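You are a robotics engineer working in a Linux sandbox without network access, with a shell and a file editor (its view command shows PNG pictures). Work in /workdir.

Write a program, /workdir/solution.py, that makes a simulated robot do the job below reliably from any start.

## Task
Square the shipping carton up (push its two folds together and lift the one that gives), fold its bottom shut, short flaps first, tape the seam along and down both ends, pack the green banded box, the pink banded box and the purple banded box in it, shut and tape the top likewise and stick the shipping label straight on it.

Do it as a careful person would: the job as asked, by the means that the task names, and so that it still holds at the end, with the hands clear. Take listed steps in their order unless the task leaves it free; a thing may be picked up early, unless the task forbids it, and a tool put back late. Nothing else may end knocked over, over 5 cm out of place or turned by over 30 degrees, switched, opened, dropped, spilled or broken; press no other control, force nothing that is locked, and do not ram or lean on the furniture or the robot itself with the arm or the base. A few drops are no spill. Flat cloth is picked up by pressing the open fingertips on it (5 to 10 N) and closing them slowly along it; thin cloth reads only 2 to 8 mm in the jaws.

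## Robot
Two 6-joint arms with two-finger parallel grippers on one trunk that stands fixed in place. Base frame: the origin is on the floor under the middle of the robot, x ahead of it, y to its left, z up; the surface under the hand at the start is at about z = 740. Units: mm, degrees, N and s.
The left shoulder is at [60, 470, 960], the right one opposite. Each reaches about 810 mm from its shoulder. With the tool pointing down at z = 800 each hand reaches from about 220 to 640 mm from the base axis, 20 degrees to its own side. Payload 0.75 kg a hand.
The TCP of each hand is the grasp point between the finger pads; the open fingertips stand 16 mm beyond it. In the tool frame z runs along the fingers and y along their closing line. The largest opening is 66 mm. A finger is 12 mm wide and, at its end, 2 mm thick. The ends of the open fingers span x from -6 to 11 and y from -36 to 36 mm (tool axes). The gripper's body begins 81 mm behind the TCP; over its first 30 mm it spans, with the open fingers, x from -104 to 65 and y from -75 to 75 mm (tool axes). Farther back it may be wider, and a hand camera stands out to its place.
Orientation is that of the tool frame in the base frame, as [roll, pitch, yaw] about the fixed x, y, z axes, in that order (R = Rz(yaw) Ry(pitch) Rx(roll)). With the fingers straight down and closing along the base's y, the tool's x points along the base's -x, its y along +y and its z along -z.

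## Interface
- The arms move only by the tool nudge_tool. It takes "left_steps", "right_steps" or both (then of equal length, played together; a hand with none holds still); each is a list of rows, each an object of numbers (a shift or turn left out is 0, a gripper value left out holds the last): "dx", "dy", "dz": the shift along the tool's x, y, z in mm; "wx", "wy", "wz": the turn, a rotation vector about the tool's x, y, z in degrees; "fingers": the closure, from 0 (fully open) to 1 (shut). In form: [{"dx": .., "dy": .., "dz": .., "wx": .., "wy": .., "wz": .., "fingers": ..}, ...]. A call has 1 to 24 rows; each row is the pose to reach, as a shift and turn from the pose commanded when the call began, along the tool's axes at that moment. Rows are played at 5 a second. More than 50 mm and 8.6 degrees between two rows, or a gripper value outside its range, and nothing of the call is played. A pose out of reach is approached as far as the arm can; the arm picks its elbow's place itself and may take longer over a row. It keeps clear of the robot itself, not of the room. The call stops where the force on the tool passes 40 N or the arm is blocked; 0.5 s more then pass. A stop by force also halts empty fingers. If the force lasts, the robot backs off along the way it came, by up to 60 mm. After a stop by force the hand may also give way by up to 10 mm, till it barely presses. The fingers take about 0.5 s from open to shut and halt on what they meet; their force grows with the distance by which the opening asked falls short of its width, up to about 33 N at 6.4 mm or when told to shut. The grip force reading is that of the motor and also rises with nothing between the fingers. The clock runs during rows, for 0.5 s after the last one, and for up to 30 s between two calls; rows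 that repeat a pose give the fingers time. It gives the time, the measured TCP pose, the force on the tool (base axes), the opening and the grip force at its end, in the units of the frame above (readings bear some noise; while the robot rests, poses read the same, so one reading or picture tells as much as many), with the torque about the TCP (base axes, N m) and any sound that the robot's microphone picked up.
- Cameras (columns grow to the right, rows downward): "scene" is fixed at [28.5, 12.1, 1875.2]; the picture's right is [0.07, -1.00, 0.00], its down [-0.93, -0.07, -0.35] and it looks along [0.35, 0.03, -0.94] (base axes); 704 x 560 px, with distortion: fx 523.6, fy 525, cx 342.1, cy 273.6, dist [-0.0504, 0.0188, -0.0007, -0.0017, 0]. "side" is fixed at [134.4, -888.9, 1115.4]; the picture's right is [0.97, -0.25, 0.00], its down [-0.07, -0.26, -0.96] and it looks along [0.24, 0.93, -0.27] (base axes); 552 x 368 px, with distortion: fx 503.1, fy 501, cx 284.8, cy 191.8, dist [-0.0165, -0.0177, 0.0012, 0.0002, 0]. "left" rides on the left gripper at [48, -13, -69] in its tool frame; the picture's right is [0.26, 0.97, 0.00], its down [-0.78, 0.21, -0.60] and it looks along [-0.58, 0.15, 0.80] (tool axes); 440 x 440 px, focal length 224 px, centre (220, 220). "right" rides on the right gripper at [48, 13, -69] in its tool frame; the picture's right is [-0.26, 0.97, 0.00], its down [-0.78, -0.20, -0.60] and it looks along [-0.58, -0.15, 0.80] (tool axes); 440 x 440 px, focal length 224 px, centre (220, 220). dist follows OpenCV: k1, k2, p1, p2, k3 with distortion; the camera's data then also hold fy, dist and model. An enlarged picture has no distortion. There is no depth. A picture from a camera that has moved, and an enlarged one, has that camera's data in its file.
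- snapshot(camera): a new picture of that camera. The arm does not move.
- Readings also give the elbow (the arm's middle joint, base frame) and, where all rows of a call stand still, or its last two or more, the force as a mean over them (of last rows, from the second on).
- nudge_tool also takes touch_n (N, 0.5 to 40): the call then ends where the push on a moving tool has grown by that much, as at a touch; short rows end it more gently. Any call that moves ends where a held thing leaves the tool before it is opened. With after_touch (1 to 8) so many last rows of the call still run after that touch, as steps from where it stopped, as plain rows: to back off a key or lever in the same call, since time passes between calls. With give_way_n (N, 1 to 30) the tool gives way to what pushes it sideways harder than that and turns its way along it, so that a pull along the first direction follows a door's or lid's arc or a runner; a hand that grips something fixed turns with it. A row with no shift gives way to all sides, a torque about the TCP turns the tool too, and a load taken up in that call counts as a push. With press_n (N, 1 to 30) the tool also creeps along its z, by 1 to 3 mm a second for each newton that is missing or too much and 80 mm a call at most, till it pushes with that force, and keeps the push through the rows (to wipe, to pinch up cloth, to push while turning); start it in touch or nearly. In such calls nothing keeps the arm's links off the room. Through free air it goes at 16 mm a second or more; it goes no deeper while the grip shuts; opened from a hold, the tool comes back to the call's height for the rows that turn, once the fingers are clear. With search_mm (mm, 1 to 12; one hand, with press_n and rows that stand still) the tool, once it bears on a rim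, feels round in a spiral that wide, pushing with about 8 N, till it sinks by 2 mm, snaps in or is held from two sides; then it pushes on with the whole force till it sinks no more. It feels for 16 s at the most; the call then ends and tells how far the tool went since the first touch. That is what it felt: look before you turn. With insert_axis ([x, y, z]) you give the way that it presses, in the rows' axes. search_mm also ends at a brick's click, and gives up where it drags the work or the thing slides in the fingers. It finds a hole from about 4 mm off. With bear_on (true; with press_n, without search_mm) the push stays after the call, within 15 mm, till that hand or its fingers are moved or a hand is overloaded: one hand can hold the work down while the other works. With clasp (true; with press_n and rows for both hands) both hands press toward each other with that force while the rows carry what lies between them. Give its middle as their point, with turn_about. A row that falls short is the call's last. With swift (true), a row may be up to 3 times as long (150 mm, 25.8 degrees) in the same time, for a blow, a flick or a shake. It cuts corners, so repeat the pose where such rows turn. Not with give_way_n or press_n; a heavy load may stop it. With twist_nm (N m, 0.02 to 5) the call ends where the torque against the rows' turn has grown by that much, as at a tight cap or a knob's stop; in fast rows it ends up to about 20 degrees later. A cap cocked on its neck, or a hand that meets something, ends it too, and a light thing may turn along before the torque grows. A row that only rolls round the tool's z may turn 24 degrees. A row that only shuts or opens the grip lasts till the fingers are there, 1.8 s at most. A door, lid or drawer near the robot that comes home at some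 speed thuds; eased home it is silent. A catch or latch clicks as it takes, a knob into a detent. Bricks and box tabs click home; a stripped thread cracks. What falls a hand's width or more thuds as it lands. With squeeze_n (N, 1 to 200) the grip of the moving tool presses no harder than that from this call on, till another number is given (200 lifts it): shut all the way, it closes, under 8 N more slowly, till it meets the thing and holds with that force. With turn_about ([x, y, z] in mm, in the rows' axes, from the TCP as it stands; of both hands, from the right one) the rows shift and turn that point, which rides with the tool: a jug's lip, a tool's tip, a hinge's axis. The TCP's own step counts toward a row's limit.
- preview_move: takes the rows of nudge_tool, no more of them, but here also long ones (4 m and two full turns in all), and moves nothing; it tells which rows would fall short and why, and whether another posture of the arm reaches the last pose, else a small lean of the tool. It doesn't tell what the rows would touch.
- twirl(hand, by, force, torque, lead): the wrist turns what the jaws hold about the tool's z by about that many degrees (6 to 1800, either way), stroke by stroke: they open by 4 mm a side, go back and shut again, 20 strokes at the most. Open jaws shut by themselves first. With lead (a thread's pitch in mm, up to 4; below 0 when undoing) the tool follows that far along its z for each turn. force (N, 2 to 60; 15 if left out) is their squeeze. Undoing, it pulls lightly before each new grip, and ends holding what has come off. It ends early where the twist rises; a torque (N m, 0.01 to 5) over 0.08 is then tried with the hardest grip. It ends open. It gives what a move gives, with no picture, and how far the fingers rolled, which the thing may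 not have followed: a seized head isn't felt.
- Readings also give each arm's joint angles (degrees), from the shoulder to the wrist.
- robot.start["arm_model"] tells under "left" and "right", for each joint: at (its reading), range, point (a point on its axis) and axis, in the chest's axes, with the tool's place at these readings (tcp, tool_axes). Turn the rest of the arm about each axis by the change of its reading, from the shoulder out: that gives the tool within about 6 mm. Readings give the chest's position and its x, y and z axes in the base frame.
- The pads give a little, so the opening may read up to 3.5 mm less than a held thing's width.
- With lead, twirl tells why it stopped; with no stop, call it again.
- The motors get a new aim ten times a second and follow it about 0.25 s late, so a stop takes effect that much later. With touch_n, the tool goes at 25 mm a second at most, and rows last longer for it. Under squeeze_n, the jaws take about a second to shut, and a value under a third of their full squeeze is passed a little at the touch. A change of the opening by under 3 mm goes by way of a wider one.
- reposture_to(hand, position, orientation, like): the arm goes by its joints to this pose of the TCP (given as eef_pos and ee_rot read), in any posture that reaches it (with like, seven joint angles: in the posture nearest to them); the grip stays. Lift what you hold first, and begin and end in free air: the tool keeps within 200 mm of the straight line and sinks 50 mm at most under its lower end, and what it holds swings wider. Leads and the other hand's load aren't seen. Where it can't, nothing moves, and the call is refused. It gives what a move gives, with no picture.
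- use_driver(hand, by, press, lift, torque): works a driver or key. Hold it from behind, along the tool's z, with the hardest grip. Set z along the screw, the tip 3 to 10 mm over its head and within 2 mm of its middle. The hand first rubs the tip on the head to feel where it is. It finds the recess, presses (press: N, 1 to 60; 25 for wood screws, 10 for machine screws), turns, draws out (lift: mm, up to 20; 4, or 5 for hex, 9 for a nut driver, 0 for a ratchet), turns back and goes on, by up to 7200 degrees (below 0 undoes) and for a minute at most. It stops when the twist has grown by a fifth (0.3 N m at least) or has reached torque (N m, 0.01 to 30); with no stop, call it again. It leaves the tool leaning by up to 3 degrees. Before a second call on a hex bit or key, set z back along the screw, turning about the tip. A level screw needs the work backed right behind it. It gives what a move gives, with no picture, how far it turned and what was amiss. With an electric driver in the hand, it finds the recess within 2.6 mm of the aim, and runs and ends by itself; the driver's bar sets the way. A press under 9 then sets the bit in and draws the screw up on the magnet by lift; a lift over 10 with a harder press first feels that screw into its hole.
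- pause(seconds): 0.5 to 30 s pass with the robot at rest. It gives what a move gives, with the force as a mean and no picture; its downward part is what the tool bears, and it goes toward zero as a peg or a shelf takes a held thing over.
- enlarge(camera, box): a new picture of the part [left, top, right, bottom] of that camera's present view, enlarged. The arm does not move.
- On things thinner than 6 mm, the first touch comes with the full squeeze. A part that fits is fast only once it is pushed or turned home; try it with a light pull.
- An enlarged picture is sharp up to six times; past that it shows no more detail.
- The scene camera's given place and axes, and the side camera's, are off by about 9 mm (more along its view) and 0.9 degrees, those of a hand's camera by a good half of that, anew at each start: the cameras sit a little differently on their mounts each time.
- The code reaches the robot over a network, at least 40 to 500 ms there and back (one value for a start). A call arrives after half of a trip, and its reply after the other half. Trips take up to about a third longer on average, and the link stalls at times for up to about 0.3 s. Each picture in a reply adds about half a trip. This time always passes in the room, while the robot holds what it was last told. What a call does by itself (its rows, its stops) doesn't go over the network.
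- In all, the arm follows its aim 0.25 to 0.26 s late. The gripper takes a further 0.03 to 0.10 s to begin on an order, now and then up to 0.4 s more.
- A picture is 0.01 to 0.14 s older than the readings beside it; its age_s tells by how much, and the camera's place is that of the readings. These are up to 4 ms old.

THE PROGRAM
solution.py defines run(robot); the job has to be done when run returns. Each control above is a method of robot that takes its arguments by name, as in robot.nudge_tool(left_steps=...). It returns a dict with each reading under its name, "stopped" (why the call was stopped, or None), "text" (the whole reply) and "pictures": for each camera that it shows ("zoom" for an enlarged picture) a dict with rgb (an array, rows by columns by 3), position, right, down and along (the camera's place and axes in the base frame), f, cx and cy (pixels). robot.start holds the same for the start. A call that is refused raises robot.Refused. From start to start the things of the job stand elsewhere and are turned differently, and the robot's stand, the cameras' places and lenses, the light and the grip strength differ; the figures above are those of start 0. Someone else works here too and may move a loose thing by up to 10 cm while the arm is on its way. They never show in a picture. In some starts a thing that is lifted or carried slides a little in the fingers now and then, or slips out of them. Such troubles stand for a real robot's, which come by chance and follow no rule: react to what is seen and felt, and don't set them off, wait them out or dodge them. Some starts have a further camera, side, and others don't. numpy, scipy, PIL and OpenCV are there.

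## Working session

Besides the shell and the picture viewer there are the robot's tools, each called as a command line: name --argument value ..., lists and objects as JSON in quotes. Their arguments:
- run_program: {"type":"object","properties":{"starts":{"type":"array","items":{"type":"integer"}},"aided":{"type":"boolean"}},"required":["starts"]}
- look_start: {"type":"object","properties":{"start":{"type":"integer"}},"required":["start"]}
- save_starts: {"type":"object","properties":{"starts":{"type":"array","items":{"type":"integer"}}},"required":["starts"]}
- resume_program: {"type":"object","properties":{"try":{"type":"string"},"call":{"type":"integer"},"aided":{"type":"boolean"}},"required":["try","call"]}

Start 0 reads:
time: 0.0
left_eef_pos: [355.7, 381.3, 1081.2]
left_ee_rot: [179.8, -0.7, 180.0]
left_ft_force: [0.2, -0.2, 0.0]
left_wrist_torque: [-0.04, 0.02, 0.04]
left_gripper_width: 66.0
left_grip_force: 0.1
left_joint angles: [16.7, -9.1, 0.0, 96.1, 0.0, 93.7, 16.6]
left_elbow: [70.7, 466.4, 1266.3]
right_eef_pos: [288.1, 11.7, 1011.7]
right_ee_rot: [-179.1, -0.4, -179.8]
right_ft_force: [-1.2, -1.7, -0.3]
right_wrist_torque: [-0.01, 0.02, 0.0]
right_gripper_width: 66.1
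right_grip_force: 0.1
right_joint angles: [64.6, 41.7, 0.0, 35.3, 0.0, 104.0, 64.4]
right_elbow: [166.0, -246.4, 1143.5]
chest position: [-0.1, -0.0, 960.0]
chest axes: [[1.0, 0.0, 0.0], [0.0, 1.0, 0.0], [0.0, 0.0, 1.0]]
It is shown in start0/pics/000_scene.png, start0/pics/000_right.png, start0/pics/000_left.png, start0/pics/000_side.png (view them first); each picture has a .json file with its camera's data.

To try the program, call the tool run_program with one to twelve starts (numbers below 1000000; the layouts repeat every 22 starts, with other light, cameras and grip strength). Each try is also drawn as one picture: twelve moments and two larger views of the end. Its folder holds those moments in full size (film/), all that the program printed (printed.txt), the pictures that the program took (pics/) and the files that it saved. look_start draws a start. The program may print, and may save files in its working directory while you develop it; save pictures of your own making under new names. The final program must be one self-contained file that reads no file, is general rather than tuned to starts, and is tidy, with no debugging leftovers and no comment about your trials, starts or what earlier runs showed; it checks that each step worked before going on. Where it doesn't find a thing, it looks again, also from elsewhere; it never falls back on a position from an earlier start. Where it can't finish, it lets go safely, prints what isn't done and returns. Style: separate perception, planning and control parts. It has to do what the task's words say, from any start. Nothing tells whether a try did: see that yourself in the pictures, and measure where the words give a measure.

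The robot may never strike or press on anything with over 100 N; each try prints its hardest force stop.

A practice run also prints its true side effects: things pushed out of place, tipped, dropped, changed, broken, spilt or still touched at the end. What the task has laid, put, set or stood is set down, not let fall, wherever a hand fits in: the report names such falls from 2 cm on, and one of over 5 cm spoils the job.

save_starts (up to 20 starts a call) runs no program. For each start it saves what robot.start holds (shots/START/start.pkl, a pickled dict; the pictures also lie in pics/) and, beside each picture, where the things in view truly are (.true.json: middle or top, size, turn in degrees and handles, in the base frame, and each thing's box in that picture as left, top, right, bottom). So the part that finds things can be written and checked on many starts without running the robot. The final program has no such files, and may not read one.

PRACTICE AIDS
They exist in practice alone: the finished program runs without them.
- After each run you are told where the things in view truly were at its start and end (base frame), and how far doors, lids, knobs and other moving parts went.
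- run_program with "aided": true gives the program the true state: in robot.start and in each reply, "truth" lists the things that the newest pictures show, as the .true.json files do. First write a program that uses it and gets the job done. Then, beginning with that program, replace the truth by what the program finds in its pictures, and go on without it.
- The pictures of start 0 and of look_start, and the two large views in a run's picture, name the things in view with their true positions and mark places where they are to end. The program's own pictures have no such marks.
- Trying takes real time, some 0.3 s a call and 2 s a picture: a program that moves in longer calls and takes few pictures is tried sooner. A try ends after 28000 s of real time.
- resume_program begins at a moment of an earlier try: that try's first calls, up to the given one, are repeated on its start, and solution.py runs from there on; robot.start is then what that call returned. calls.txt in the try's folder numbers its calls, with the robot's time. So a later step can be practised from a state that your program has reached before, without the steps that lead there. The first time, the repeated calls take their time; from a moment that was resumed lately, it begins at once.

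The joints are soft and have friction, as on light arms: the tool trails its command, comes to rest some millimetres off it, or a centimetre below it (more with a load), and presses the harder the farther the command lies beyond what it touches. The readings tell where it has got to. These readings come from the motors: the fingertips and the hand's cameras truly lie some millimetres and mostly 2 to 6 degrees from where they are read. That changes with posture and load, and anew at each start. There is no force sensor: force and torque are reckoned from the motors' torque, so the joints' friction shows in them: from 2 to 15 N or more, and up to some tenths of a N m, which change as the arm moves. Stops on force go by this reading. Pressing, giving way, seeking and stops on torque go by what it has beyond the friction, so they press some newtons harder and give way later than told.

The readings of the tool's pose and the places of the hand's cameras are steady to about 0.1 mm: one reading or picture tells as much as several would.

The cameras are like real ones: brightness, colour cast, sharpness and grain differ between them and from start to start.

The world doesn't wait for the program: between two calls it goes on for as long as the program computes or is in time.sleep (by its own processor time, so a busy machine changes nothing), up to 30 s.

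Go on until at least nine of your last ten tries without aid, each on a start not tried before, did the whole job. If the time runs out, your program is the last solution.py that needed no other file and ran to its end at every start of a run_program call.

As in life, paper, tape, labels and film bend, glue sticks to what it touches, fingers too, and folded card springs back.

```bash
cd /workdir; ls -laR . | head -50; cat start0/pics/*.json; nproc; free -g; python3 -V
```

```text
.:
total 16
drwxr-xr-x  4 agent agent 4096 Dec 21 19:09 .
drwxr-xr-x 22 root  root  4096 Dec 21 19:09 ..
drwxr-xr-x  2 agent agent 4096 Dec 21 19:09 pics
drwxr-xr-x  3 agent agent 4096 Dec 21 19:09 start0

./pics:
total 8
drwxr-xr-x 2 agent agent 4096 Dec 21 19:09 .
drwxr-xr-x 4 agent agent 4096 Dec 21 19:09 ..

./start0:
total 12
drwxr-xr-x 3 agent agent 4096 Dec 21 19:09 .
drwxr-xr-x 4 agent agent 4096 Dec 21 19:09 ..
drwxr-xr-x 2 agent agent 4096 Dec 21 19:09 pics

./start0/pics:
total 1232
drwxr-xr-x 2 agent agent   4096 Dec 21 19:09 .
drwxr-xr-x 3 agent agent   4096 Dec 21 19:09 ..
-rw-r--r-- 1 agent agent    196 Jan  1  1970 000_left.json
-rw-r--r-- 1 agent agent 235814 Jan  1  1970 000_left.png
-rw-r--r-- 1 agent agent    196 Jan  1  1970 000_right.json
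-rw-r--r-- 1 agent agent 262970 Jan  1  1970 000_right.png
-rw-r--r-- 1 agent agent    273 Jan  1  1970 000_scene.json
-rw-r--r-- 1 agent agent 465379 Jan  1  1970 000_scene.png
-rw-r--r-- 1 agent agent    275 Jan  1  1970 000_side.json
-rw-r--r-- 1 agent agent 263807 Jan  1  1970 000_side.png
{"position": [309.1, 369.1, 1151.6], "right": [-0.2559, 0.9667, 0.0067], "down": [0.7827, 0.2032, 0.5883], "along": [0.5674, 0.1557, -0.8086], "f": 224.4, "cx": 220.0, "cy": 220.0, "age_s": 0.049}{"position": [239.9, 24.3, 1081.2], "right": [0.2513, 0.9677, -0.017], "down": [0.7815, -0.1925, 0.5936], "along": [0.5711, -0.1625, -0.8046], "f": 224.4, "cx": 220.0, "cy": 220.0, "age_s": 0.031}{"position": [28.5, 12.1, 1875.2], "right": [0.072, -0.9974, 0.0], "down": [-0.9333, -0.0674, -0.3527], "along": [0.3518, 0.0254, -0.9357], "f": 523.6, "cx": 342.1, "cy": 273.6, "fy": 525.0, "dist": [-0.0504, 0.0188, -0.0007, -0.0017, 0], "model": "radial", "age_s": 0.098}{"position": [134.4, -888.9, 1115.4], "right": [0.9693, -0.2459, 0.0], "down": [-0.0667, -0.2628, -0.9625], "along": [0.2366, 0.933, -0.2711], "f": 503.1, "cx": 284.8, "cy": 191.8, "fy": 501.0, "dist": [-0.0165, -0.0177, 0.0012, 0.0002, 0], "model": "radial", "age_s": 0.105}2
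               total        used        free      shared  buff/cache   available
Mem:               3           0           3           0           0           3
Swap:              0           0           0
Python 3.13.15
```

View /workdir/start0/pics/000_scene.png

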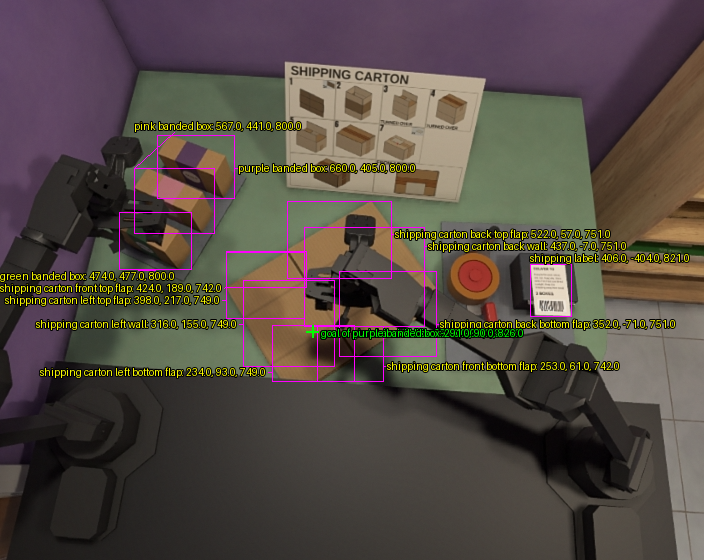

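View /workdir/start0/pics/000_side.png

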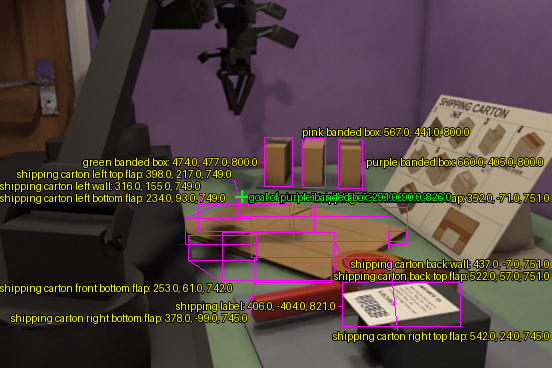

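View /workdir/start0/pics/000_left.png

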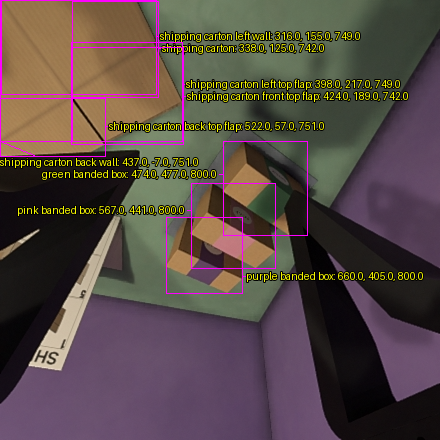

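View /workdir/start0/pics/000_right.png

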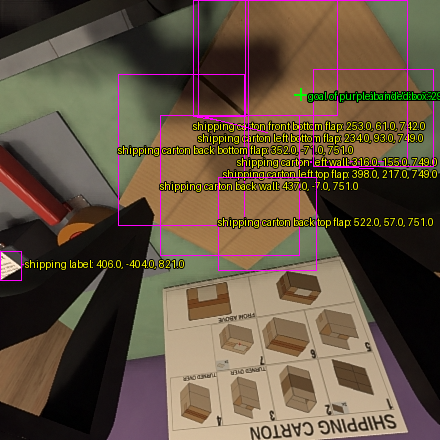

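save_starts --starts '[0,1,2,3,4,5,6,7,8,9,10,11,12,13,14,15,16,17,18,19]'

```text
shots/0: start.pkl, pics/000_scene.true.json, pics/000_right.true.json, pics/000_left.true.json, pics/000_side.true.json
shots/1: start.pkl, pics/000_scene.true.json, pics/000_right.true.json, pics/000_left.true.json, pics/000_side.true.json
shots/2: start.pkl, pics/000_scene.true.json, pics/000_right.true.json, pics/000_left.true.json, pics/000_side.true.json
shots/3: start.pkl, pics/000_scene.true.json, pics/000_right.true.json, pics/000_left.true.json, pics/000_side.true.json
shots/4: start.pkl, pics/000_scene.true.json, pics/000_right.true.json, pics/000_left.true.json, pics/000_side.true.json
shots/5: start.pkl, pics/000_scene.true.json, pics/000_right.true.json, pics/000_left.true.json, pics/000_side.true.json
shots/6: start.pkl, pics/000_scene.true.json, pics/000_right.true.json, pics/000_left.true.json, pics/000_side.true.json
shots/7: start.pkl, pics/000_scene.true.json, pics/000_right.true.json, pics/000_left.true.json, pics/000_side.true.json
shots/8: start.pkl, pics/000_scene.true.json, pics/000_right.true.json, pics/000_left.true.json, pics/000_side.true.json
shots/9: start.pkl, pics/000_scene.true.json, pics/000_right.true.json, pics/000_left.true.json, pics/000_side.true.json
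shots/10: start.pkl, pics/000_scene.true.json, pics/000_right.true.json, pics/000_left.true.json, pics/000_side.true.json
shots/11: start.pkl, pics/000_scene.true.json, pics/000_right.true.json, pics/000_left.true.json, pics/000_side.true.json
shots/12: start.pkl, pics/000_scene.true.json, pics/000_right.true.json, pics/000_left.true.json, pics/000_side.true.json
shots/13: start.pkl, pics/000_scene.true.json, pics/000_right.true.json, pics/000_left.true.json, pics/000_side.true.json
shots/14: start.pkl, pics/000_scene.true.json, pics/000_right.true.json, pics/000_left.true.json, pics/000_side.true.json
shots/15: start.pkl, pics/000_scene.true.json, pics/000_right.true.json, pics/000_left.true.json, pics/000_side.true.json
shots/16: start.pkl, pics/000_scene.true.json, pics/000_right.true.json, pics/000_left.true.json, pics/000_side.true.json
shots/17: start.pkl, pics/000_scene.true.json, pics/000_right.true.json, pics/000_left.true.json, pics/000_side.true.json
shots/18: start.pkl, pics/000_scene.true.json, pics/000_right.true.json, pics/000_left.true.json, pics/000_side.true.json
shots/19: start.pkl, pics/000_scene.true.json, pics/000_right.true.json, pics/000_left.true.json, pics/000_side.true.json
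```

save_starts --starts '[20,21]'

```text
shots/20: start.pkl, pics/000_scene.true.json, pics/000_right.true.json, pics/000_left.true.json, pics/000_side.true.json
shots/21: start.pkl, pics/000_scene.true.json, pics/000_right.true.json, pics/000_left.true.json, pics/000_side.true.json
```

```bash
cd /workdir; ls -R shots/0; python3 -c "
import json,pickle
for c in ['scene','side']:
    d=json.load(open(f'shots/0/pics/000_{c}.true.json'))
    if isinstance(d,list):
        for x in d: print(x)
    else:
        for k,v in d.items():
            if isinstance(v,list):
                for x in v: print(k,x)
            else: print(k,v)
    break
s=pickle.load(open('shots/0/start.pkl','rb'))
for k,v in s.items():
    if k=='pictures':
        for c,p in v.items(): print(c,{a:(b if a!='rgb' else b.shape) for a,b in p.items()})
    else: print(k,v)
"; pip list 2>/dev/null
```

```text
shots/0:
pics
start.pkl

shots/0/pics:
000_left.json
000_left.png
000_left.true.json
000_right.json
000_right.png
000_right.true.json
000_scene.json
000_scene.png
000_scene.true.json
000_side.json
000_side.png
000_side.true.json
time_s 0.0
things {'name': 'shipping carton', 'centre': [338.0, 125.0, 742.0], 'size': [240.0, 129.0, 4.0], 'yaw': -53.0, 'tilt': 0, 'foot_top_z': [740.0, 743.0]}
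things {'name': 'green banded box', 'centre': [474.0, 477.0, 800.0], 'size': [146.0, 56.0, 108.0], 'yaw': -113.0, 'tilt': 0, 'foot_top_z': [746.0, 854.0], 'box': [119, 212, 191, 269]}
things {'name': 'shipping carton inside', 'top': [291.0, 90.0, 826.0], 'size': [228.0, 153.0], 'yaw': -53.0}
things {'name': 'pink banded box', 'centre': [567.0, 441.0, 800.0], 'size': [146.0, 56.0, 108.0], 'yaw': -111.0, 'tilt': 0, 'foot_top_z': [746.0, 854.0], 'box': [134, 168, 214, 233]}
things {'name': 'purple banded box', 'centre': [660.0, 405.0, 800.0], 'size': [146.0, 56.0, 108.0], 'yaw': -109.0, 'tilt': 0, 'foot_top_z': [746.0, 854.0], 'box': [157, 135, 234, 198]}
things {'name': 'shipping label', 'centre': [406.0, -404.0, 821.0], 'size': [76.0, 114.0, 0.0], 'yaw': -88.0, 'tilt': 0, 'foot_top_z': [820.0, 822.0], 'box': [530, 264, 571, 316]}
things {'name': 'shipping carton front bottom flap', 'centre': [253.0, 61.0, 742.0], 'handles': [[203.0, 72.0, 742.0]], 'moves': 'turns', 'axis': [-0.6, 0.8, 0.0], 'pivot': [287.0, 86.0, 742.0], 'now': 0.0, 'shut_open': [90.0, 0.0], 'box': [317, 326, 383, 381]}
things {'name': 'shipping carton left bottom flap', 'centre': [234.0, 93.0, 749.0], 'handles': [[223.0, 52.0, 749.0]], 'moves': 'turns', 'axis': [0.6, -0.8, 0.03], 'pivot': [267.0, 119.0, 749.0], 'now': 0.0, 'shut_open': [90.0, 0.0], 'box': [272, 325, 354, 381]}
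things {'name': 'shipping carton back bottom flap', 'centre': [352.0, -71.0, 751.0], 'handles': [[348.0, -122.0, 751.0]], 'moves': 'turns', 'axis': [0.6, -0.8, 0.0], 'pivot': [385.0, -46.0, 751.0], 'now': 0.0, 'shut_open': [90.0, 0.0], 'box': [339, 271, 436, 356]}
things {'name': 'shipping carton left wall', 'centre': [316.0, 155.0, 749.0], 'moves': 'turns', 'axis': [-0.8, -0.6, 0.0], 'pivot': [365.0, 89.0, 750.0], 'now': 2.0, 'shut_open': [90.0, 0.0], 'box': [243, 280, 334, 366]}
things {'name': 'shipping carton back wall', 'centre': [437.0, -7.0, 751.0], 'moves': 'turns', 'axis': [-0.8, -0.6, 0.0], 'pivot': [509.0, -103.0, 749.0], 'now': 178.0, 'shut_open': [90.0, 0.0], 'box': [304, 227, 424, 326]}
things {'name': 'shipping carton right bottom flap', 'centre': [378.0, -99.0, 745.0], 'handles': [[335.0, -98.0, 744.0]], 'moves': 'turns', 'axis': [-0.6, 0.8, -0.03], 'pivot': [411.0, -74.0, 745.0], 'now': -0.0, 'shut_open': [90.0, 0.0]}
things {'name': 'shipping carton front top flap', 'centre': [424.0, 189.0, 742.0], 'handles': [[450.0, 209.0, 742.0]], 'moves': 'turns', 'axis': [0.6, -0.8, 0.0], 'pivot': [390.0, 164.0, 742.0], 'now': 0.0, 'shut_open': [90.0, 0.0], 'box': [226, 251, 306, 287]}
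things {'name': 'shipping carton left top flap', 'centre': [398.0, 217.0, 749.0], 'handles': [[425.0, 237.0, 749.0]], 'moves': 'turns', 'axis': [-0.6, 0.8, -0.03], 'pivot': [364.0, 191.0, 749.0], 'now': 0.0, 'shut_open': [90.0, 0.0], 'box': [226, 252, 304, 318]}
things {'name': 'shipping carton back top flap', 'centre': [522.0, 57.0, 751.0], 'handles': [[549.0, 77.0, 751.0]], 'moves': 'turns', 'axis': [-0.6, 0.8, 0.0], 'pivot': [489.0, 32.0, 751.0], 'now': 0.0, 'shut_open': [90.0, 0.0], 'box': [287, 201, 391, 278]}
things {'name': 'shipping carton right top flap', 'centre': [542.0, 24.0, 745.0], 'handles': [[569.0, 45.0, 745.0]], 'moves': 'turns', 'axis': [0.6, -0.8, 0.03], 'pivot': [508.0, -1.0, 745.0], 'now': -0.0, 'shut_open': [90.0, 0.0]}
stopped None
text time: 0.0
left_eef_pos: [355.7, 381.3, 1081.2]
left_ee_rot: [179.8, -0.7, 180.0]
left_ft_force: [0.2, -0.2, 0.0]
left_wrist_torque: [-0.04, 0.02, 0.04]
left_gripper_width: 66.0
left_grip_force: 0.1
left_joint angles: [16.7, -9.1, 0.0, 96.1, 0.0, 93.7, 16.6]
left_elbow: [70.7, 466.4, 1266.3]
right_eef_pos: [288.1, 11.7, 1011.7]
right_ee_rot: [-179.1, -0.4, -179.8]
right_ft_force: [-1.2, -1.7, -0.3]
right_wrist_torque: [-0.01, 0.02, 0.0]
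right_gripper_width: 66.1
right_grip_force: 0.1
right_joint angles: [64.6, 41.7, 0.0, 35.3, 0.0, 104.0, 64.4]
right_elbow: [166.0, -246.4, 1143.5]
chest position: [-0.1, -0.0, 960.0]
chest axes: [[1.0, 0.0, 0.0], [0.0, 1.0, 0.0], [0.0, 0.0, 1.0]]
time 0.0
left_eef_pos [355.7, 381.3, 1081.2]
left_ee_rot [179.8, -0.7, 180.0]
left_ft_force [0.2, -0.2, 0.0]
left_wrist_torque [-0.04, 0.02, 0.04]
left_gripper_width 66.0
left_grip_force 0.1
left_joint angles [16.7, -9.1, 0.0, 96.1, 0.0, 93.7, 16.6]
left_elbow [70.7, 466.4, 1266.3]
right_eef_pos [288.1, 11.7, 1011.7]
right_ee_rot [-179.1, -0.4, -179.8]
right_ft_force [-1.2, -1.7, -0.3]
right_wrist_torque [-0.01, 0.02, 0.0]
right_gripper_width 66.1
right_grip_force 0.1
right_joint angles [64.6, 41.7, 0.0, 35.3, 0.0, 104.0, 64.4]
right_elbow [166.0, -246.4, 1143.5]
chest position [-0.1, -0.0, 960.0]
chest axes [[1.0, 0.0, 0.0], [0.0, 1.0, 0.0], [0.0, 0.0, 1.0]]
scene {'position': array([  28.5,   12.1, 1875.2]), 'right': array([ 0.072 , -0.9974,  0.    ]), 'down': array([-0.9333, -0.0674, -0.3527]), 'along': array([ 0.3518,  0.0254, -0.9357]), 'f': 523.6, 'cx': 342.1, 'cy': 273.6, 'fy': 525.0, 'dist': array([-0.0504,  0.0188, -0.0007, -0.0017,  0.    ]), 'model': 'radial', 'age_s': 0.098, 'rgb': (560, 704, 3)}
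right {'position': array([ 239.9,   24.3, 1081.2]), 'right': array([ 0.2513,  0.9677, -0.017 ]), 'down': array([ 0.7815, -0.1925,  0.5936]), 'along': array([ 0.5711, -0.1625, -0.8046]), 'f': 224.4, 'cx': 220.0, 'cy': 220.0, 'age_s': 0.031, 'rgb': (440, 440, 3)}
left {'position': array([ 309.1,  369.1, 1151.6]), 'right': array([-0.2559,  0.9667,  0.0067]), 'down': array([0.7827, 0.2032, 0.5883]), 'along': array([ 0.5674,  0.1557, -0.8086]), 'f': 224.4, 'cx': 220.0, 'cy': 220.0, 'age_s': 0.049, 'rgb': (440, 440, 3)}
side {'position': array([ 134.4, -888.9, 1115.4]), 'right': array([ 0.9693, -0.2459,  0.    ]), 'down': array([-0.0667, -0.2628, -0.9625]), 'along': array([ 0.2366,  0.933 , -0.2711]), 'f': 503.1, 'cx': 284.8, 'cy': 191.8, 'fy': 501.0, 'dist': array([-0.0165, -0.0177,  0.0012,  0.0002,  0.    ]), 'model': 'radial', 'age_s': 0.105, 'rgb': (368, 552, 3)}
arm_model {'left': {'at': [16.7, -9.07, 0.0, 96.13, 0.02, 93.66, 16.62], 'range': [[-175.0, 175.0], [-104.0, 70.0], [0.0, 0.0], [2.0, 178.0], [-175.0, 175.0], [-105.0, 126.0], [-175.0, 175.0]], 'point': [[60.0, 470.0, -48.0], [60.0, 470.0, 0.0], [60.0, 470.0, 0.0], [71.0, 466.7, 305.6], [262.4, 409.3, 315.9], [358.0, 380.6, 321.0], [356.7, 380.9, 216.2]], 'axis': [[0.0, 0.0, -1.0], [0.2874, 0.9578, 0.0], [0.0, 0.0, 0.0], [0.2874, 0.9578, 0.0], [-0.9566, 0.287, -0.0511], [0.2874, 0.9578, -0.0004], [0.0123, -0.0032, 0.9999]], 'slides': [False, False, False, False, False, False, False], 'tcp': [355.6, 381.2, 121.2], 'tool_axes': [[-0.9999, 0.0006, 0.0115], [0.0006, 1.0, 0.0032], [-0.0115, 0.0032, -0.9999]]}, 'right': {'at': [64.64, 41.73, 0.0, 35.3, 0.03, 104.01, 64.36], 'range': [[-175.0, 175.0], [-104.0, 70.0], [0.0, 0.0], [2.0, 178.0], [-175.0, 175.0], [-105.0, 126.0], [-175.0, 175.0]], 'point': [[60.0, -470.0, -48.1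], [60.0, -470.0, 0.0], [60.0, -470.0, 0.0], [164.5, -249.4, 184.2], [248.0, -73.2, 229.1], [289.7, 14.8, 251.5], [288.9, 13.1, 146.8]], 'axis': [[0.0, 0.0, 1.0], [-0.9037, 0.4282, 0.0], [0.0, 0.0, 0.0], [-0.9037, 0.4282, 0.0], [0.4173, 0.8806, 0.2243], [-0.9037, 0.4281, 0.0005], [-0.0083, -0.0163, -0.9998]], 'slides': [False, False, False, False, False, False, False], 'tcp': [288.2, 11.6, 51.8], 'tool_axes': [[-1.0, -0.0042, 0.0076], [-0.0043, 0.9999, -0.0162], [-0.0075, -0.0163, -0.9998]]}}
```

```bash
cd /workdir; pip list 2>/dev/null; python3 -c "import numpy, scipy, cv2, PIL; print(numpy.__version__, scipy.__version__, cv2.__version__, PIL.__version__)"; python3 -c "import matplotlib"; python3 -c "import mujoco"; which gcc g++ cc
mkdir -p tmp; cat > mont.py <<'E'
import sys,pickle,numpy as np,cv2
def mont(ims,cols):
    h=max(i.shape[0] for i in ims); w=max(i.shape[1] for i in ims)
    rows=(len(ims)+cols-1)//cols
    M=np.zeros((rows*h,cols*w,3),np.uint8)
    for k,i in enumerate(ims):
        M[k//cols*h:k//cols*h+i.shape[0],k%cols*w:k%cols*w+i.shape[1]]=i
    return M
if __name__=='__main__':
    for a in range(0,22,6):
        ims=[]
        for s in range(a,min(a+6,22)):
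            im=pickle.load(open(f'shots/{s}/start.pkl','rb'))['pictures']['scene']['rgb'][:,:,::-1].copy()
            cv2.putText(im,str(s),(5,25),0,0.9,(0,255,255),2)
            ims.append(im[:440])
        cv2.imwrite(f'tmp/m{a}.png',mont(ims,3))
E
python3 mont.py
```

```text
2.3.5 1.16.1 4.12.0 12.3.0Traceback (most recent call last):
  File "<string>", line 1, in <module>
    import matplotlib
ModuleNotFoundError: No module named 'matplotlib'
which: no gcc in (/usr/local/sbin:/usr/local/bin:/usr/sbin:/usr/bin:/sbin:/bin)
which: no g++ in (/usr/local/sbin:/usr/local/bin:/usr/sbin:/usr/bin:/sbin:/bin)
which: no cc in (/usr/local/sbin:/usr/local/bin:/usr/sbin:/usr/bin:/sbin:/bin)
```

View /workdir/tmp/m0.png

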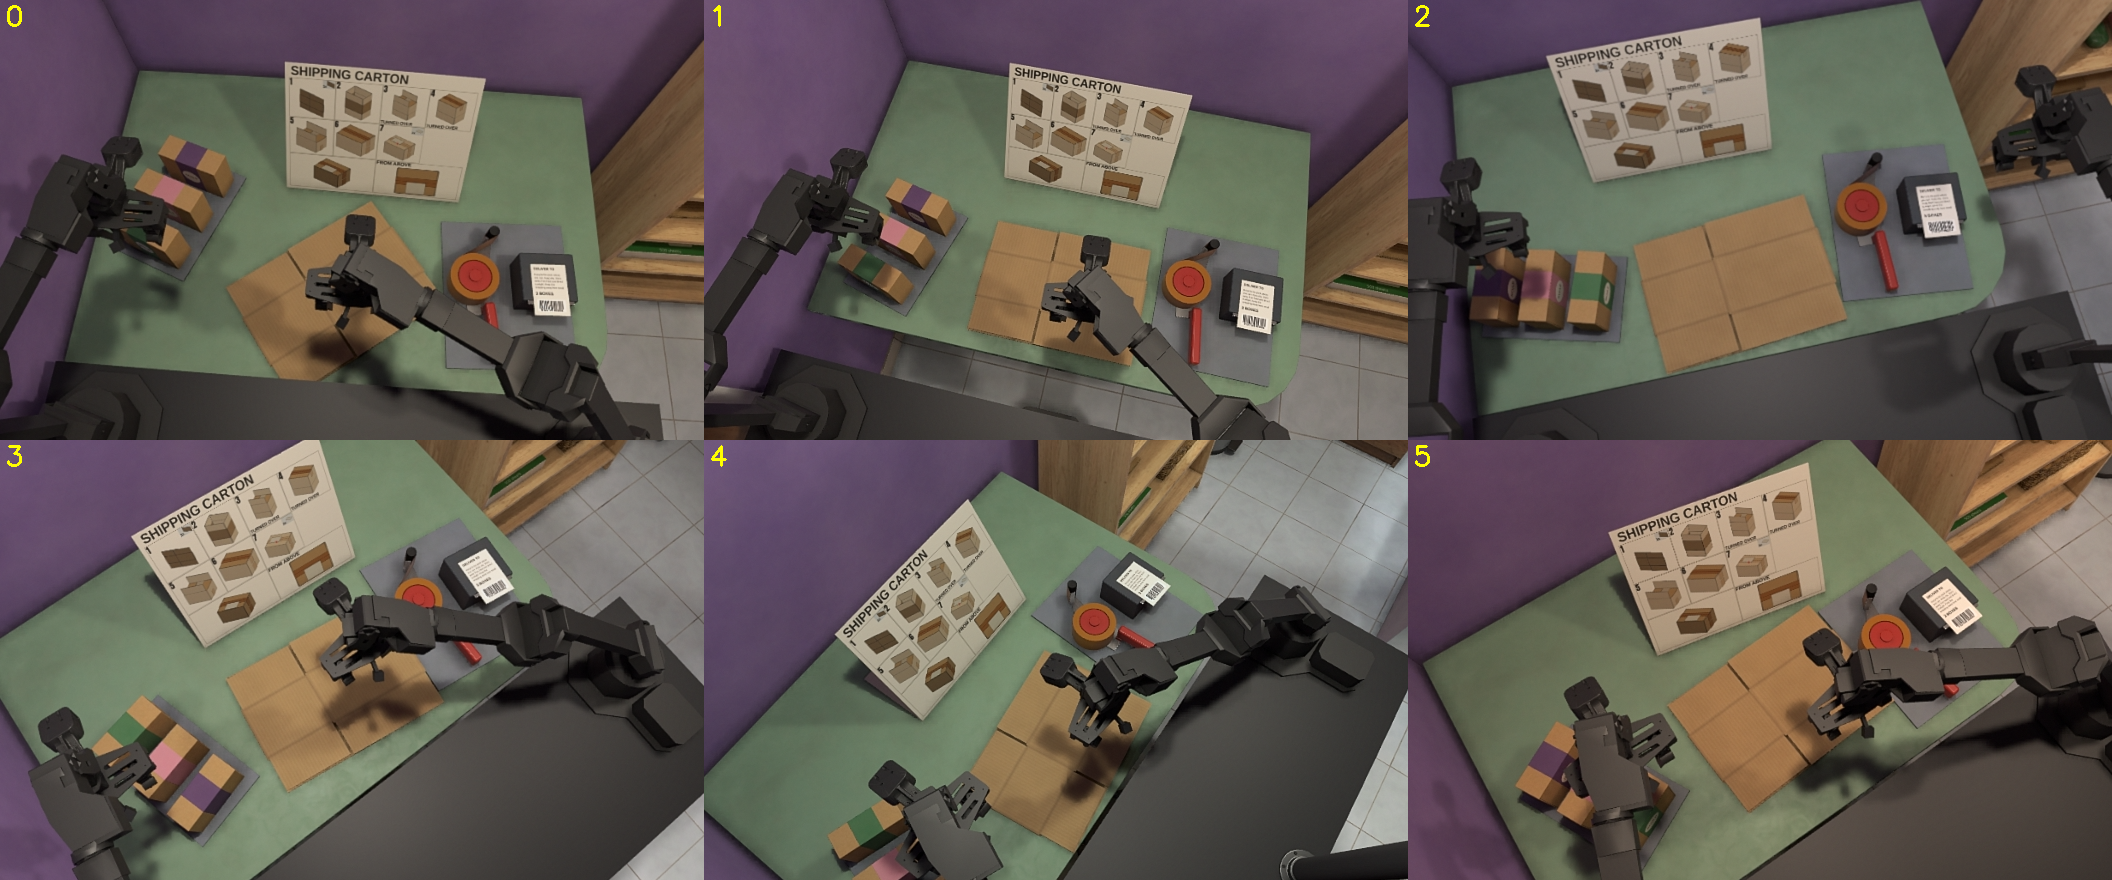

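View /workdir/tmp/m6.png

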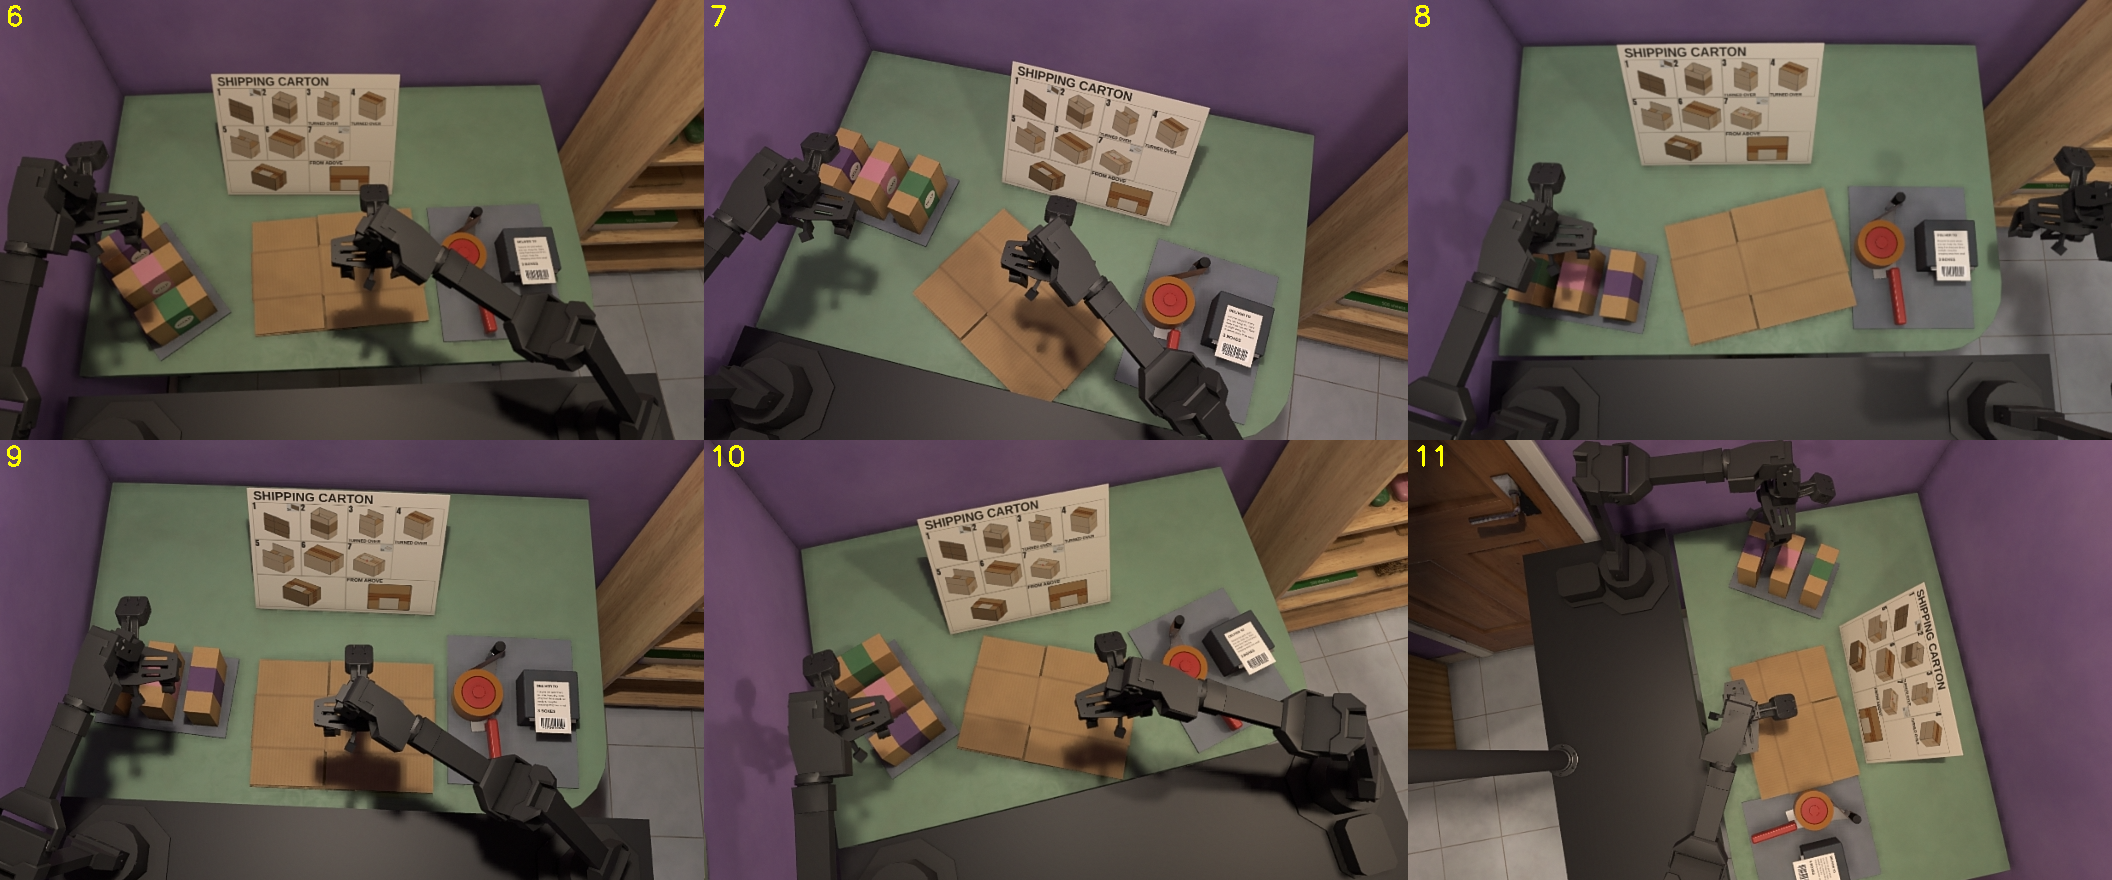

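View /workdir/tmp/m12.png

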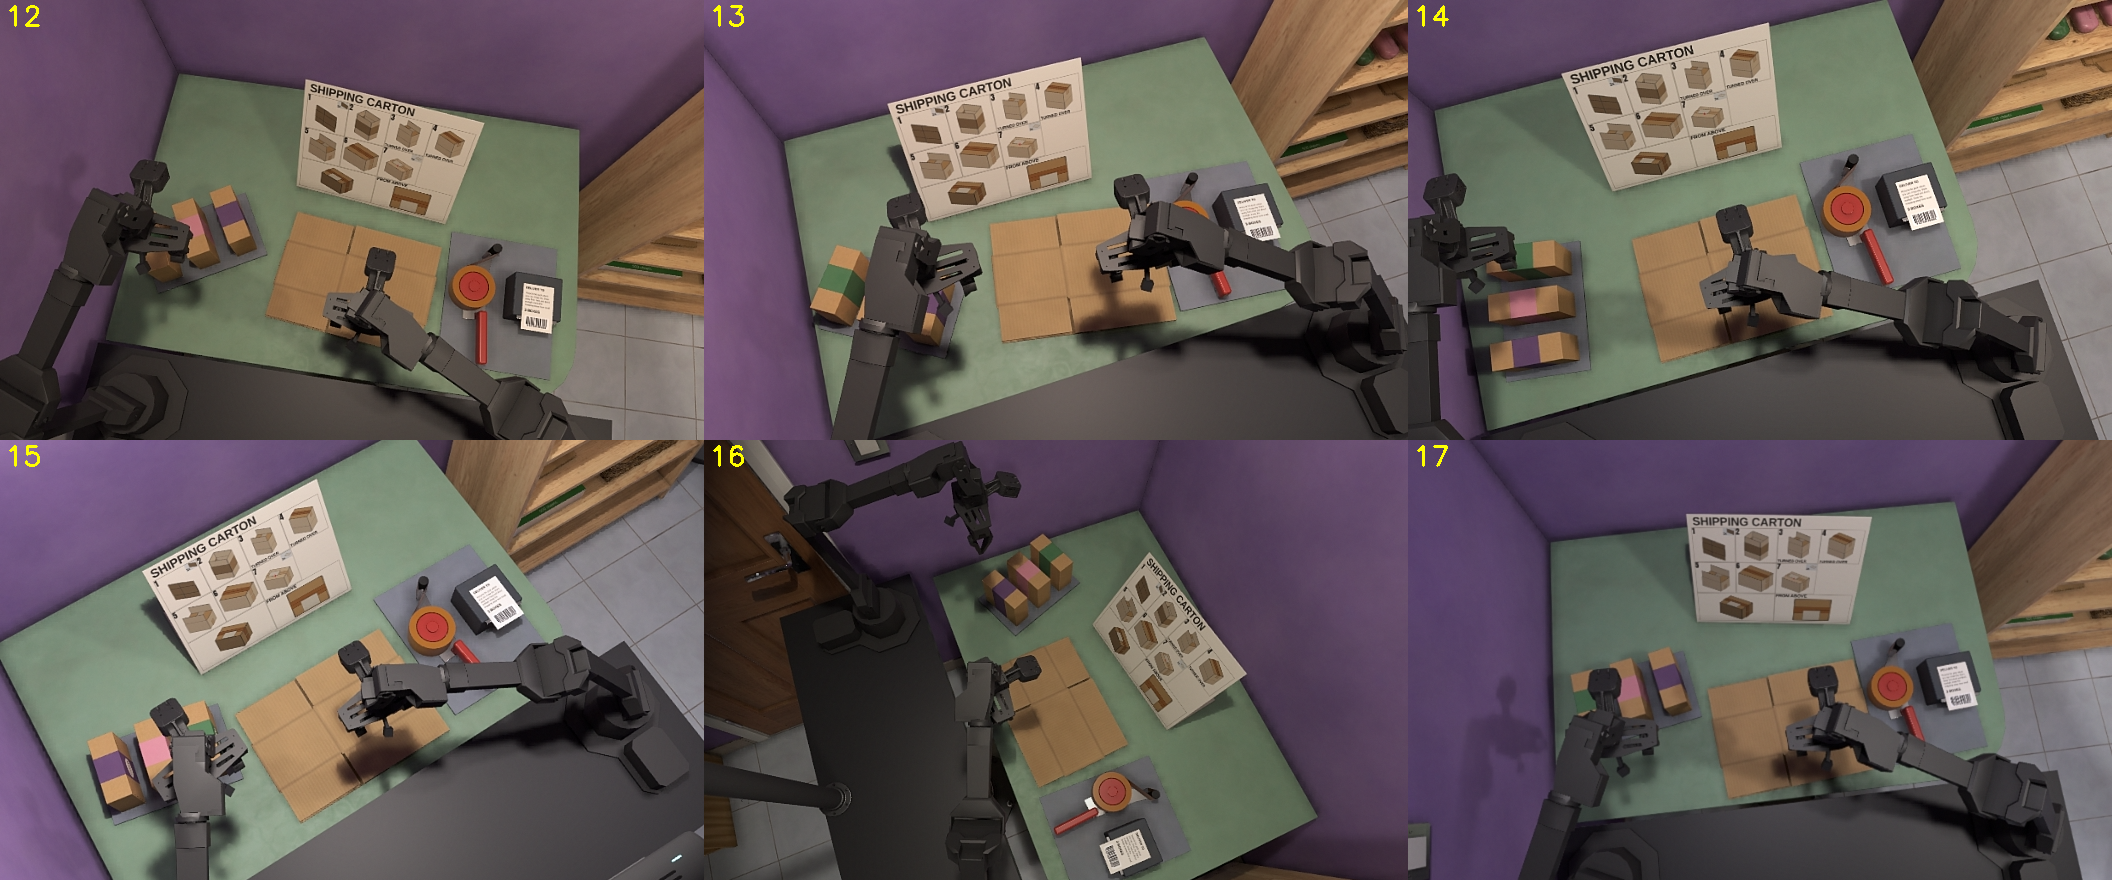

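View /workdir/tmp/m18.png

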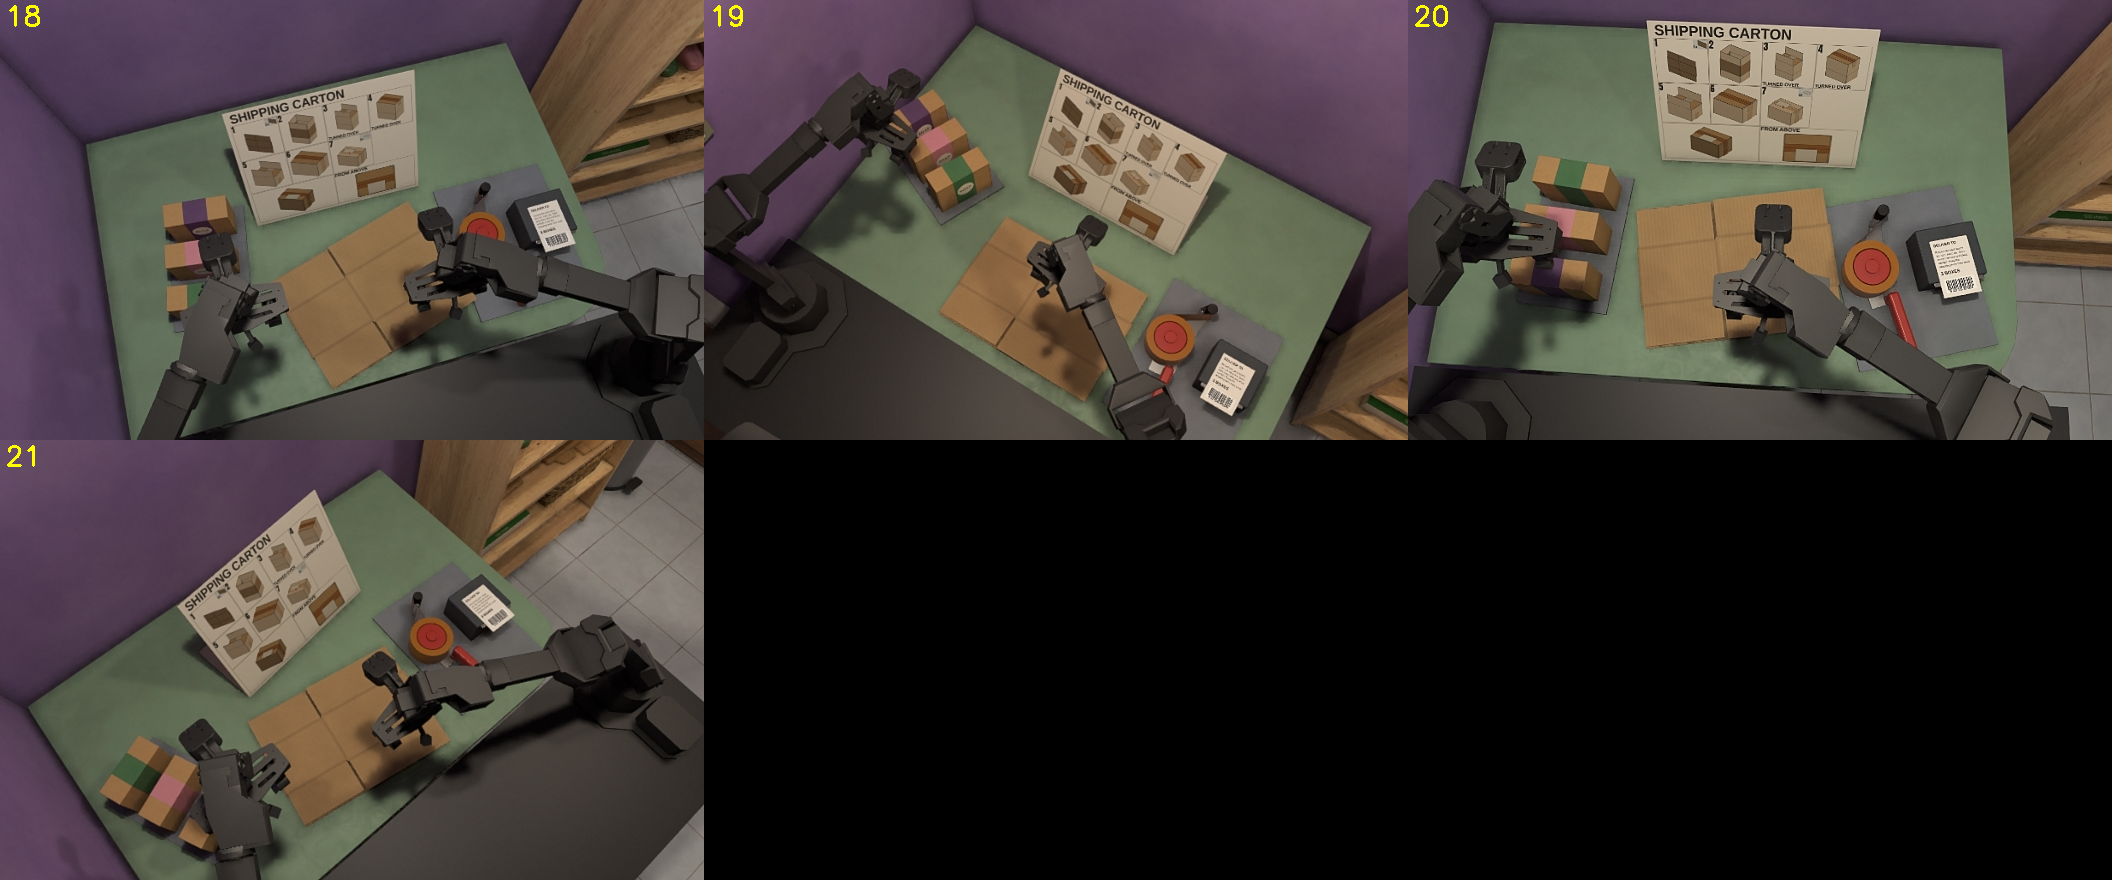

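```bash
cd /workdir; python3 -c "import mujoco; print(mujoco.__version__)"; python3 - <<'E'
import json,pickle,glob,numpy as np
for s in range(22):
    T={}
    for c in ['scene','side','left','right']:
        try:
            for t in json.load(open(f'shots/{s}/pics/000_{c}.true.json'))['things']: T[t['name']]=t
        except Exception as e: pass
    st=pickle.load(open(f'shots/{s}/start.pkl','rb'))
    c=T['shipping carton']
    print(s,list(st['pictures']),'C',c['centre'],c['size'],c['yaw'],'in',T['shipping carton inside']['size'],T['shipping carton inside']['top'][2])
    print('    ',[(n[:2],T[n]['centre'][:2],T[n]['yaw']) for n in T if 'banded' in n],T['green banded box']['size'],'L',T['shipping label']['centre'],T['shipping label']['yaw'],T['shipping label']['size'], [n for n in T if 'banded' not in n and 'shipping' not in n])
E
```

```text
3.10.0
0 ['scene', 'right', 'left', 'side'] C [338.0, 125.0, 742.0] [240.0, 129.0, 4.0] -53.0 in [228.0, 153.0] 826.0
     [('gr', [474.0, 477.0], -113.0), ('pi', [567.0, 441.0], -111.0), ('pu', [660.0, 405.0], -109.0)] [146.0, 56.0, 108.0] L [406.0, -404.0, 821.0] -88.0 [76.0, 114.0, 0.0] []
1 ['scene', 'right', 'left', 'side'] C [478.0, 113.0, 742.0] [240.0, 129.0, 4.0] -90.0 in [228.0, 153.0] 826.0
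     [('gr', [400.0, 465.0], -107.0), ('pi', [496.0, 440.0], -105.0), ('pu', [593.0, 414.0], -103.0)] [146.0, 56.0, 108.0] L [513.0, -417.0, 821.0] -90.0 [76.0, 114.0, 0.0] ['goods board', 'red tape gun']
2 ['scene', 'right', 'left', 'side'] C [350.0, 129.0, 742.0] [240.0, 129.0, 4.0] -85.0 in [228.0, 153.0] 826.0
     [('gr', [384.0, 347.0], -16.0), ('pi', [408.0, 444.0], -14.0), ('pu', [432.0, 541.0], -12.0)] [146.0, 56.0, 108.0] L [402.0, -398.0, 821.0] -96.0 [76.0, 114.0, 0.0] ['label feeder', 'goods board', 'tape gun board', 'red tape gun']
3 ['scene', 'right', 'left', 'side'] C [418.0, 101.0, 742.0] [240.0, 129.0, 4.0] -97.0 in [228.0, 153.0] 826.0
     [('gr', [569.0, 420.0], 103.0), ('pi', [472.0, 394.0], 105.0), ('pu', [376.0, 368.0], 107.0)] [146.0, 56.0, 108.0] L [397.0, -402.0, 821.0] -97.0 [76.0, 114.0, 0.0] ['goods board', 'red tape gun']
4 ['scene', 'right', 'left', 'side'] C [349.0, 123.0, 742.0] [240.0, 129.0, 4.0] -84.0 in [228.0, 153.0] 826.0
     [('gr', [559.0, 435.0], 70.0), ('pi', [464.0, 466.0], 72.0), ('pu', [369.0, 496.0], 74.0)] [146.0, 56.0, 108.0] L [415.0, -408.0, 821.0] -94.0 [76.0, 114.0, 0.0] []
5 ['scene', 'right', 'left', 'side'] C [441.0, 99.0, 742.0] [240.0, 129.0, 4.0] -87.0 in [228.0, 153.0] 826.0
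     [('gr', [397.0, 390.0], -65.0), ('pi', [486.0, 435.0], -63.0), ('pu', [575.0, 480.0], -61.0)] [146.0, 56.0, 108.0] L [399.0, -405.0, 821.0] -88.0 [76.0, 114.0, 0.0] ['goods board', 'red tape gun']
6 ['scene', 'right', 'left', 'side'] C [469.0, 134.0, 742.0] [240.0, 129.0, 4.0] -87.0 in [228.0, 153.0] 826.0
     [('gr', [362.0, 407.0], -56.0), ('pi', [443.0, 465.0], -54.0), ('pu', [525.0, 523.0], -52.0)] [146.0, 56.0, 108.0] L [448.0, -399.0, 821.0] -90.0 [76.0, 114.0, 0.0] ['red tape gun']Traceback (most recent call last):
  File "<stdin>", line 9, in <module>
KeyError: 'shipping carton'
```

```bash
cd /workdir; cat > tr.py <<'E'
import json,pickle
def truth(s):
    T={}
    for c in ['scene','side','left','right']:
        try:
            for t in json.load(open(f'/workdir/shots/{s}/pics/000_{c}.true.json'))['things']: T[t['name']]=t
        except Exception as e: pass
    return T
def start(s): return pickle.load(open(f'/workdir/shots/{s}/start.pkl','rb'))
E
python3 - <<'E'
from tr import *
import numpy as np
for s in range(22):
    T=truth(s); st=start(s)
    w=T['shipping carton back wall']; l=T['shipping carton left wall']
    c=(np.array(T['shipping carton back wall']['centre'])*240+np.array(l['centre'])*165)/405
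    g=T.get('red tape gun',{})
    print(s,len(st['pictures']),'C',c.round(),T['shipping carton inside']['yaw'],w['axis'],'L',T['shipping label']['centre'][:2],T['shipping label']['yaw'],'G',g.get('centre'),g.get('yaw'),'cam',st['pictures']['scene']['position'].round(),st['pictures']['scene']['f'],st['pictures']['scene']['rgb'].shape[:2])
    print('    ',[(n[:2],T[n]['centre'][:2],T[n]['yaw']) for n in T if 'banded' in n])
T=truth(2)
for n in ['label feeder', 'goods board', 'tape gun board', 'red tape gun']: print(T[n])
print(start(9)['arm_model']['left']['point'],start(9)['arm_model']['right']['point'],start(9)['chest position'])
E
```

```text
0 4 C [388.  59. 750.] -53.0 [-0.8, -0.6, 0.0] L [406.0, -404.0] -88.0 G None None cam [  28.   12. 1875.] 523.6 (560, 704)
     [('gr', [474.0, 477.0], -113.0), ('pi', [567.0, 441.0], -111.0), ('pu', [660.0, 405.0], -109.0)]
1 4 C [478.  30. 750.] -90.0 [-1.0, 0.0, 0.0] L [513.0, -417.0] -90.0 G [511.0, -275.0, 775.0] 5.0 cam [ 140.  -24. 1857.] 473.0 (560, 704)
     [('gr', [400.0, 465.0], -107.0), ('pi', [496.0, 440.0], -105.0), ('pu', [593.0, 414.0], -103.0)]Traceback (most recent call last):
  File "<stdin>", line 5, in <module>
KeyError: 'shipping carton back wall'
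```

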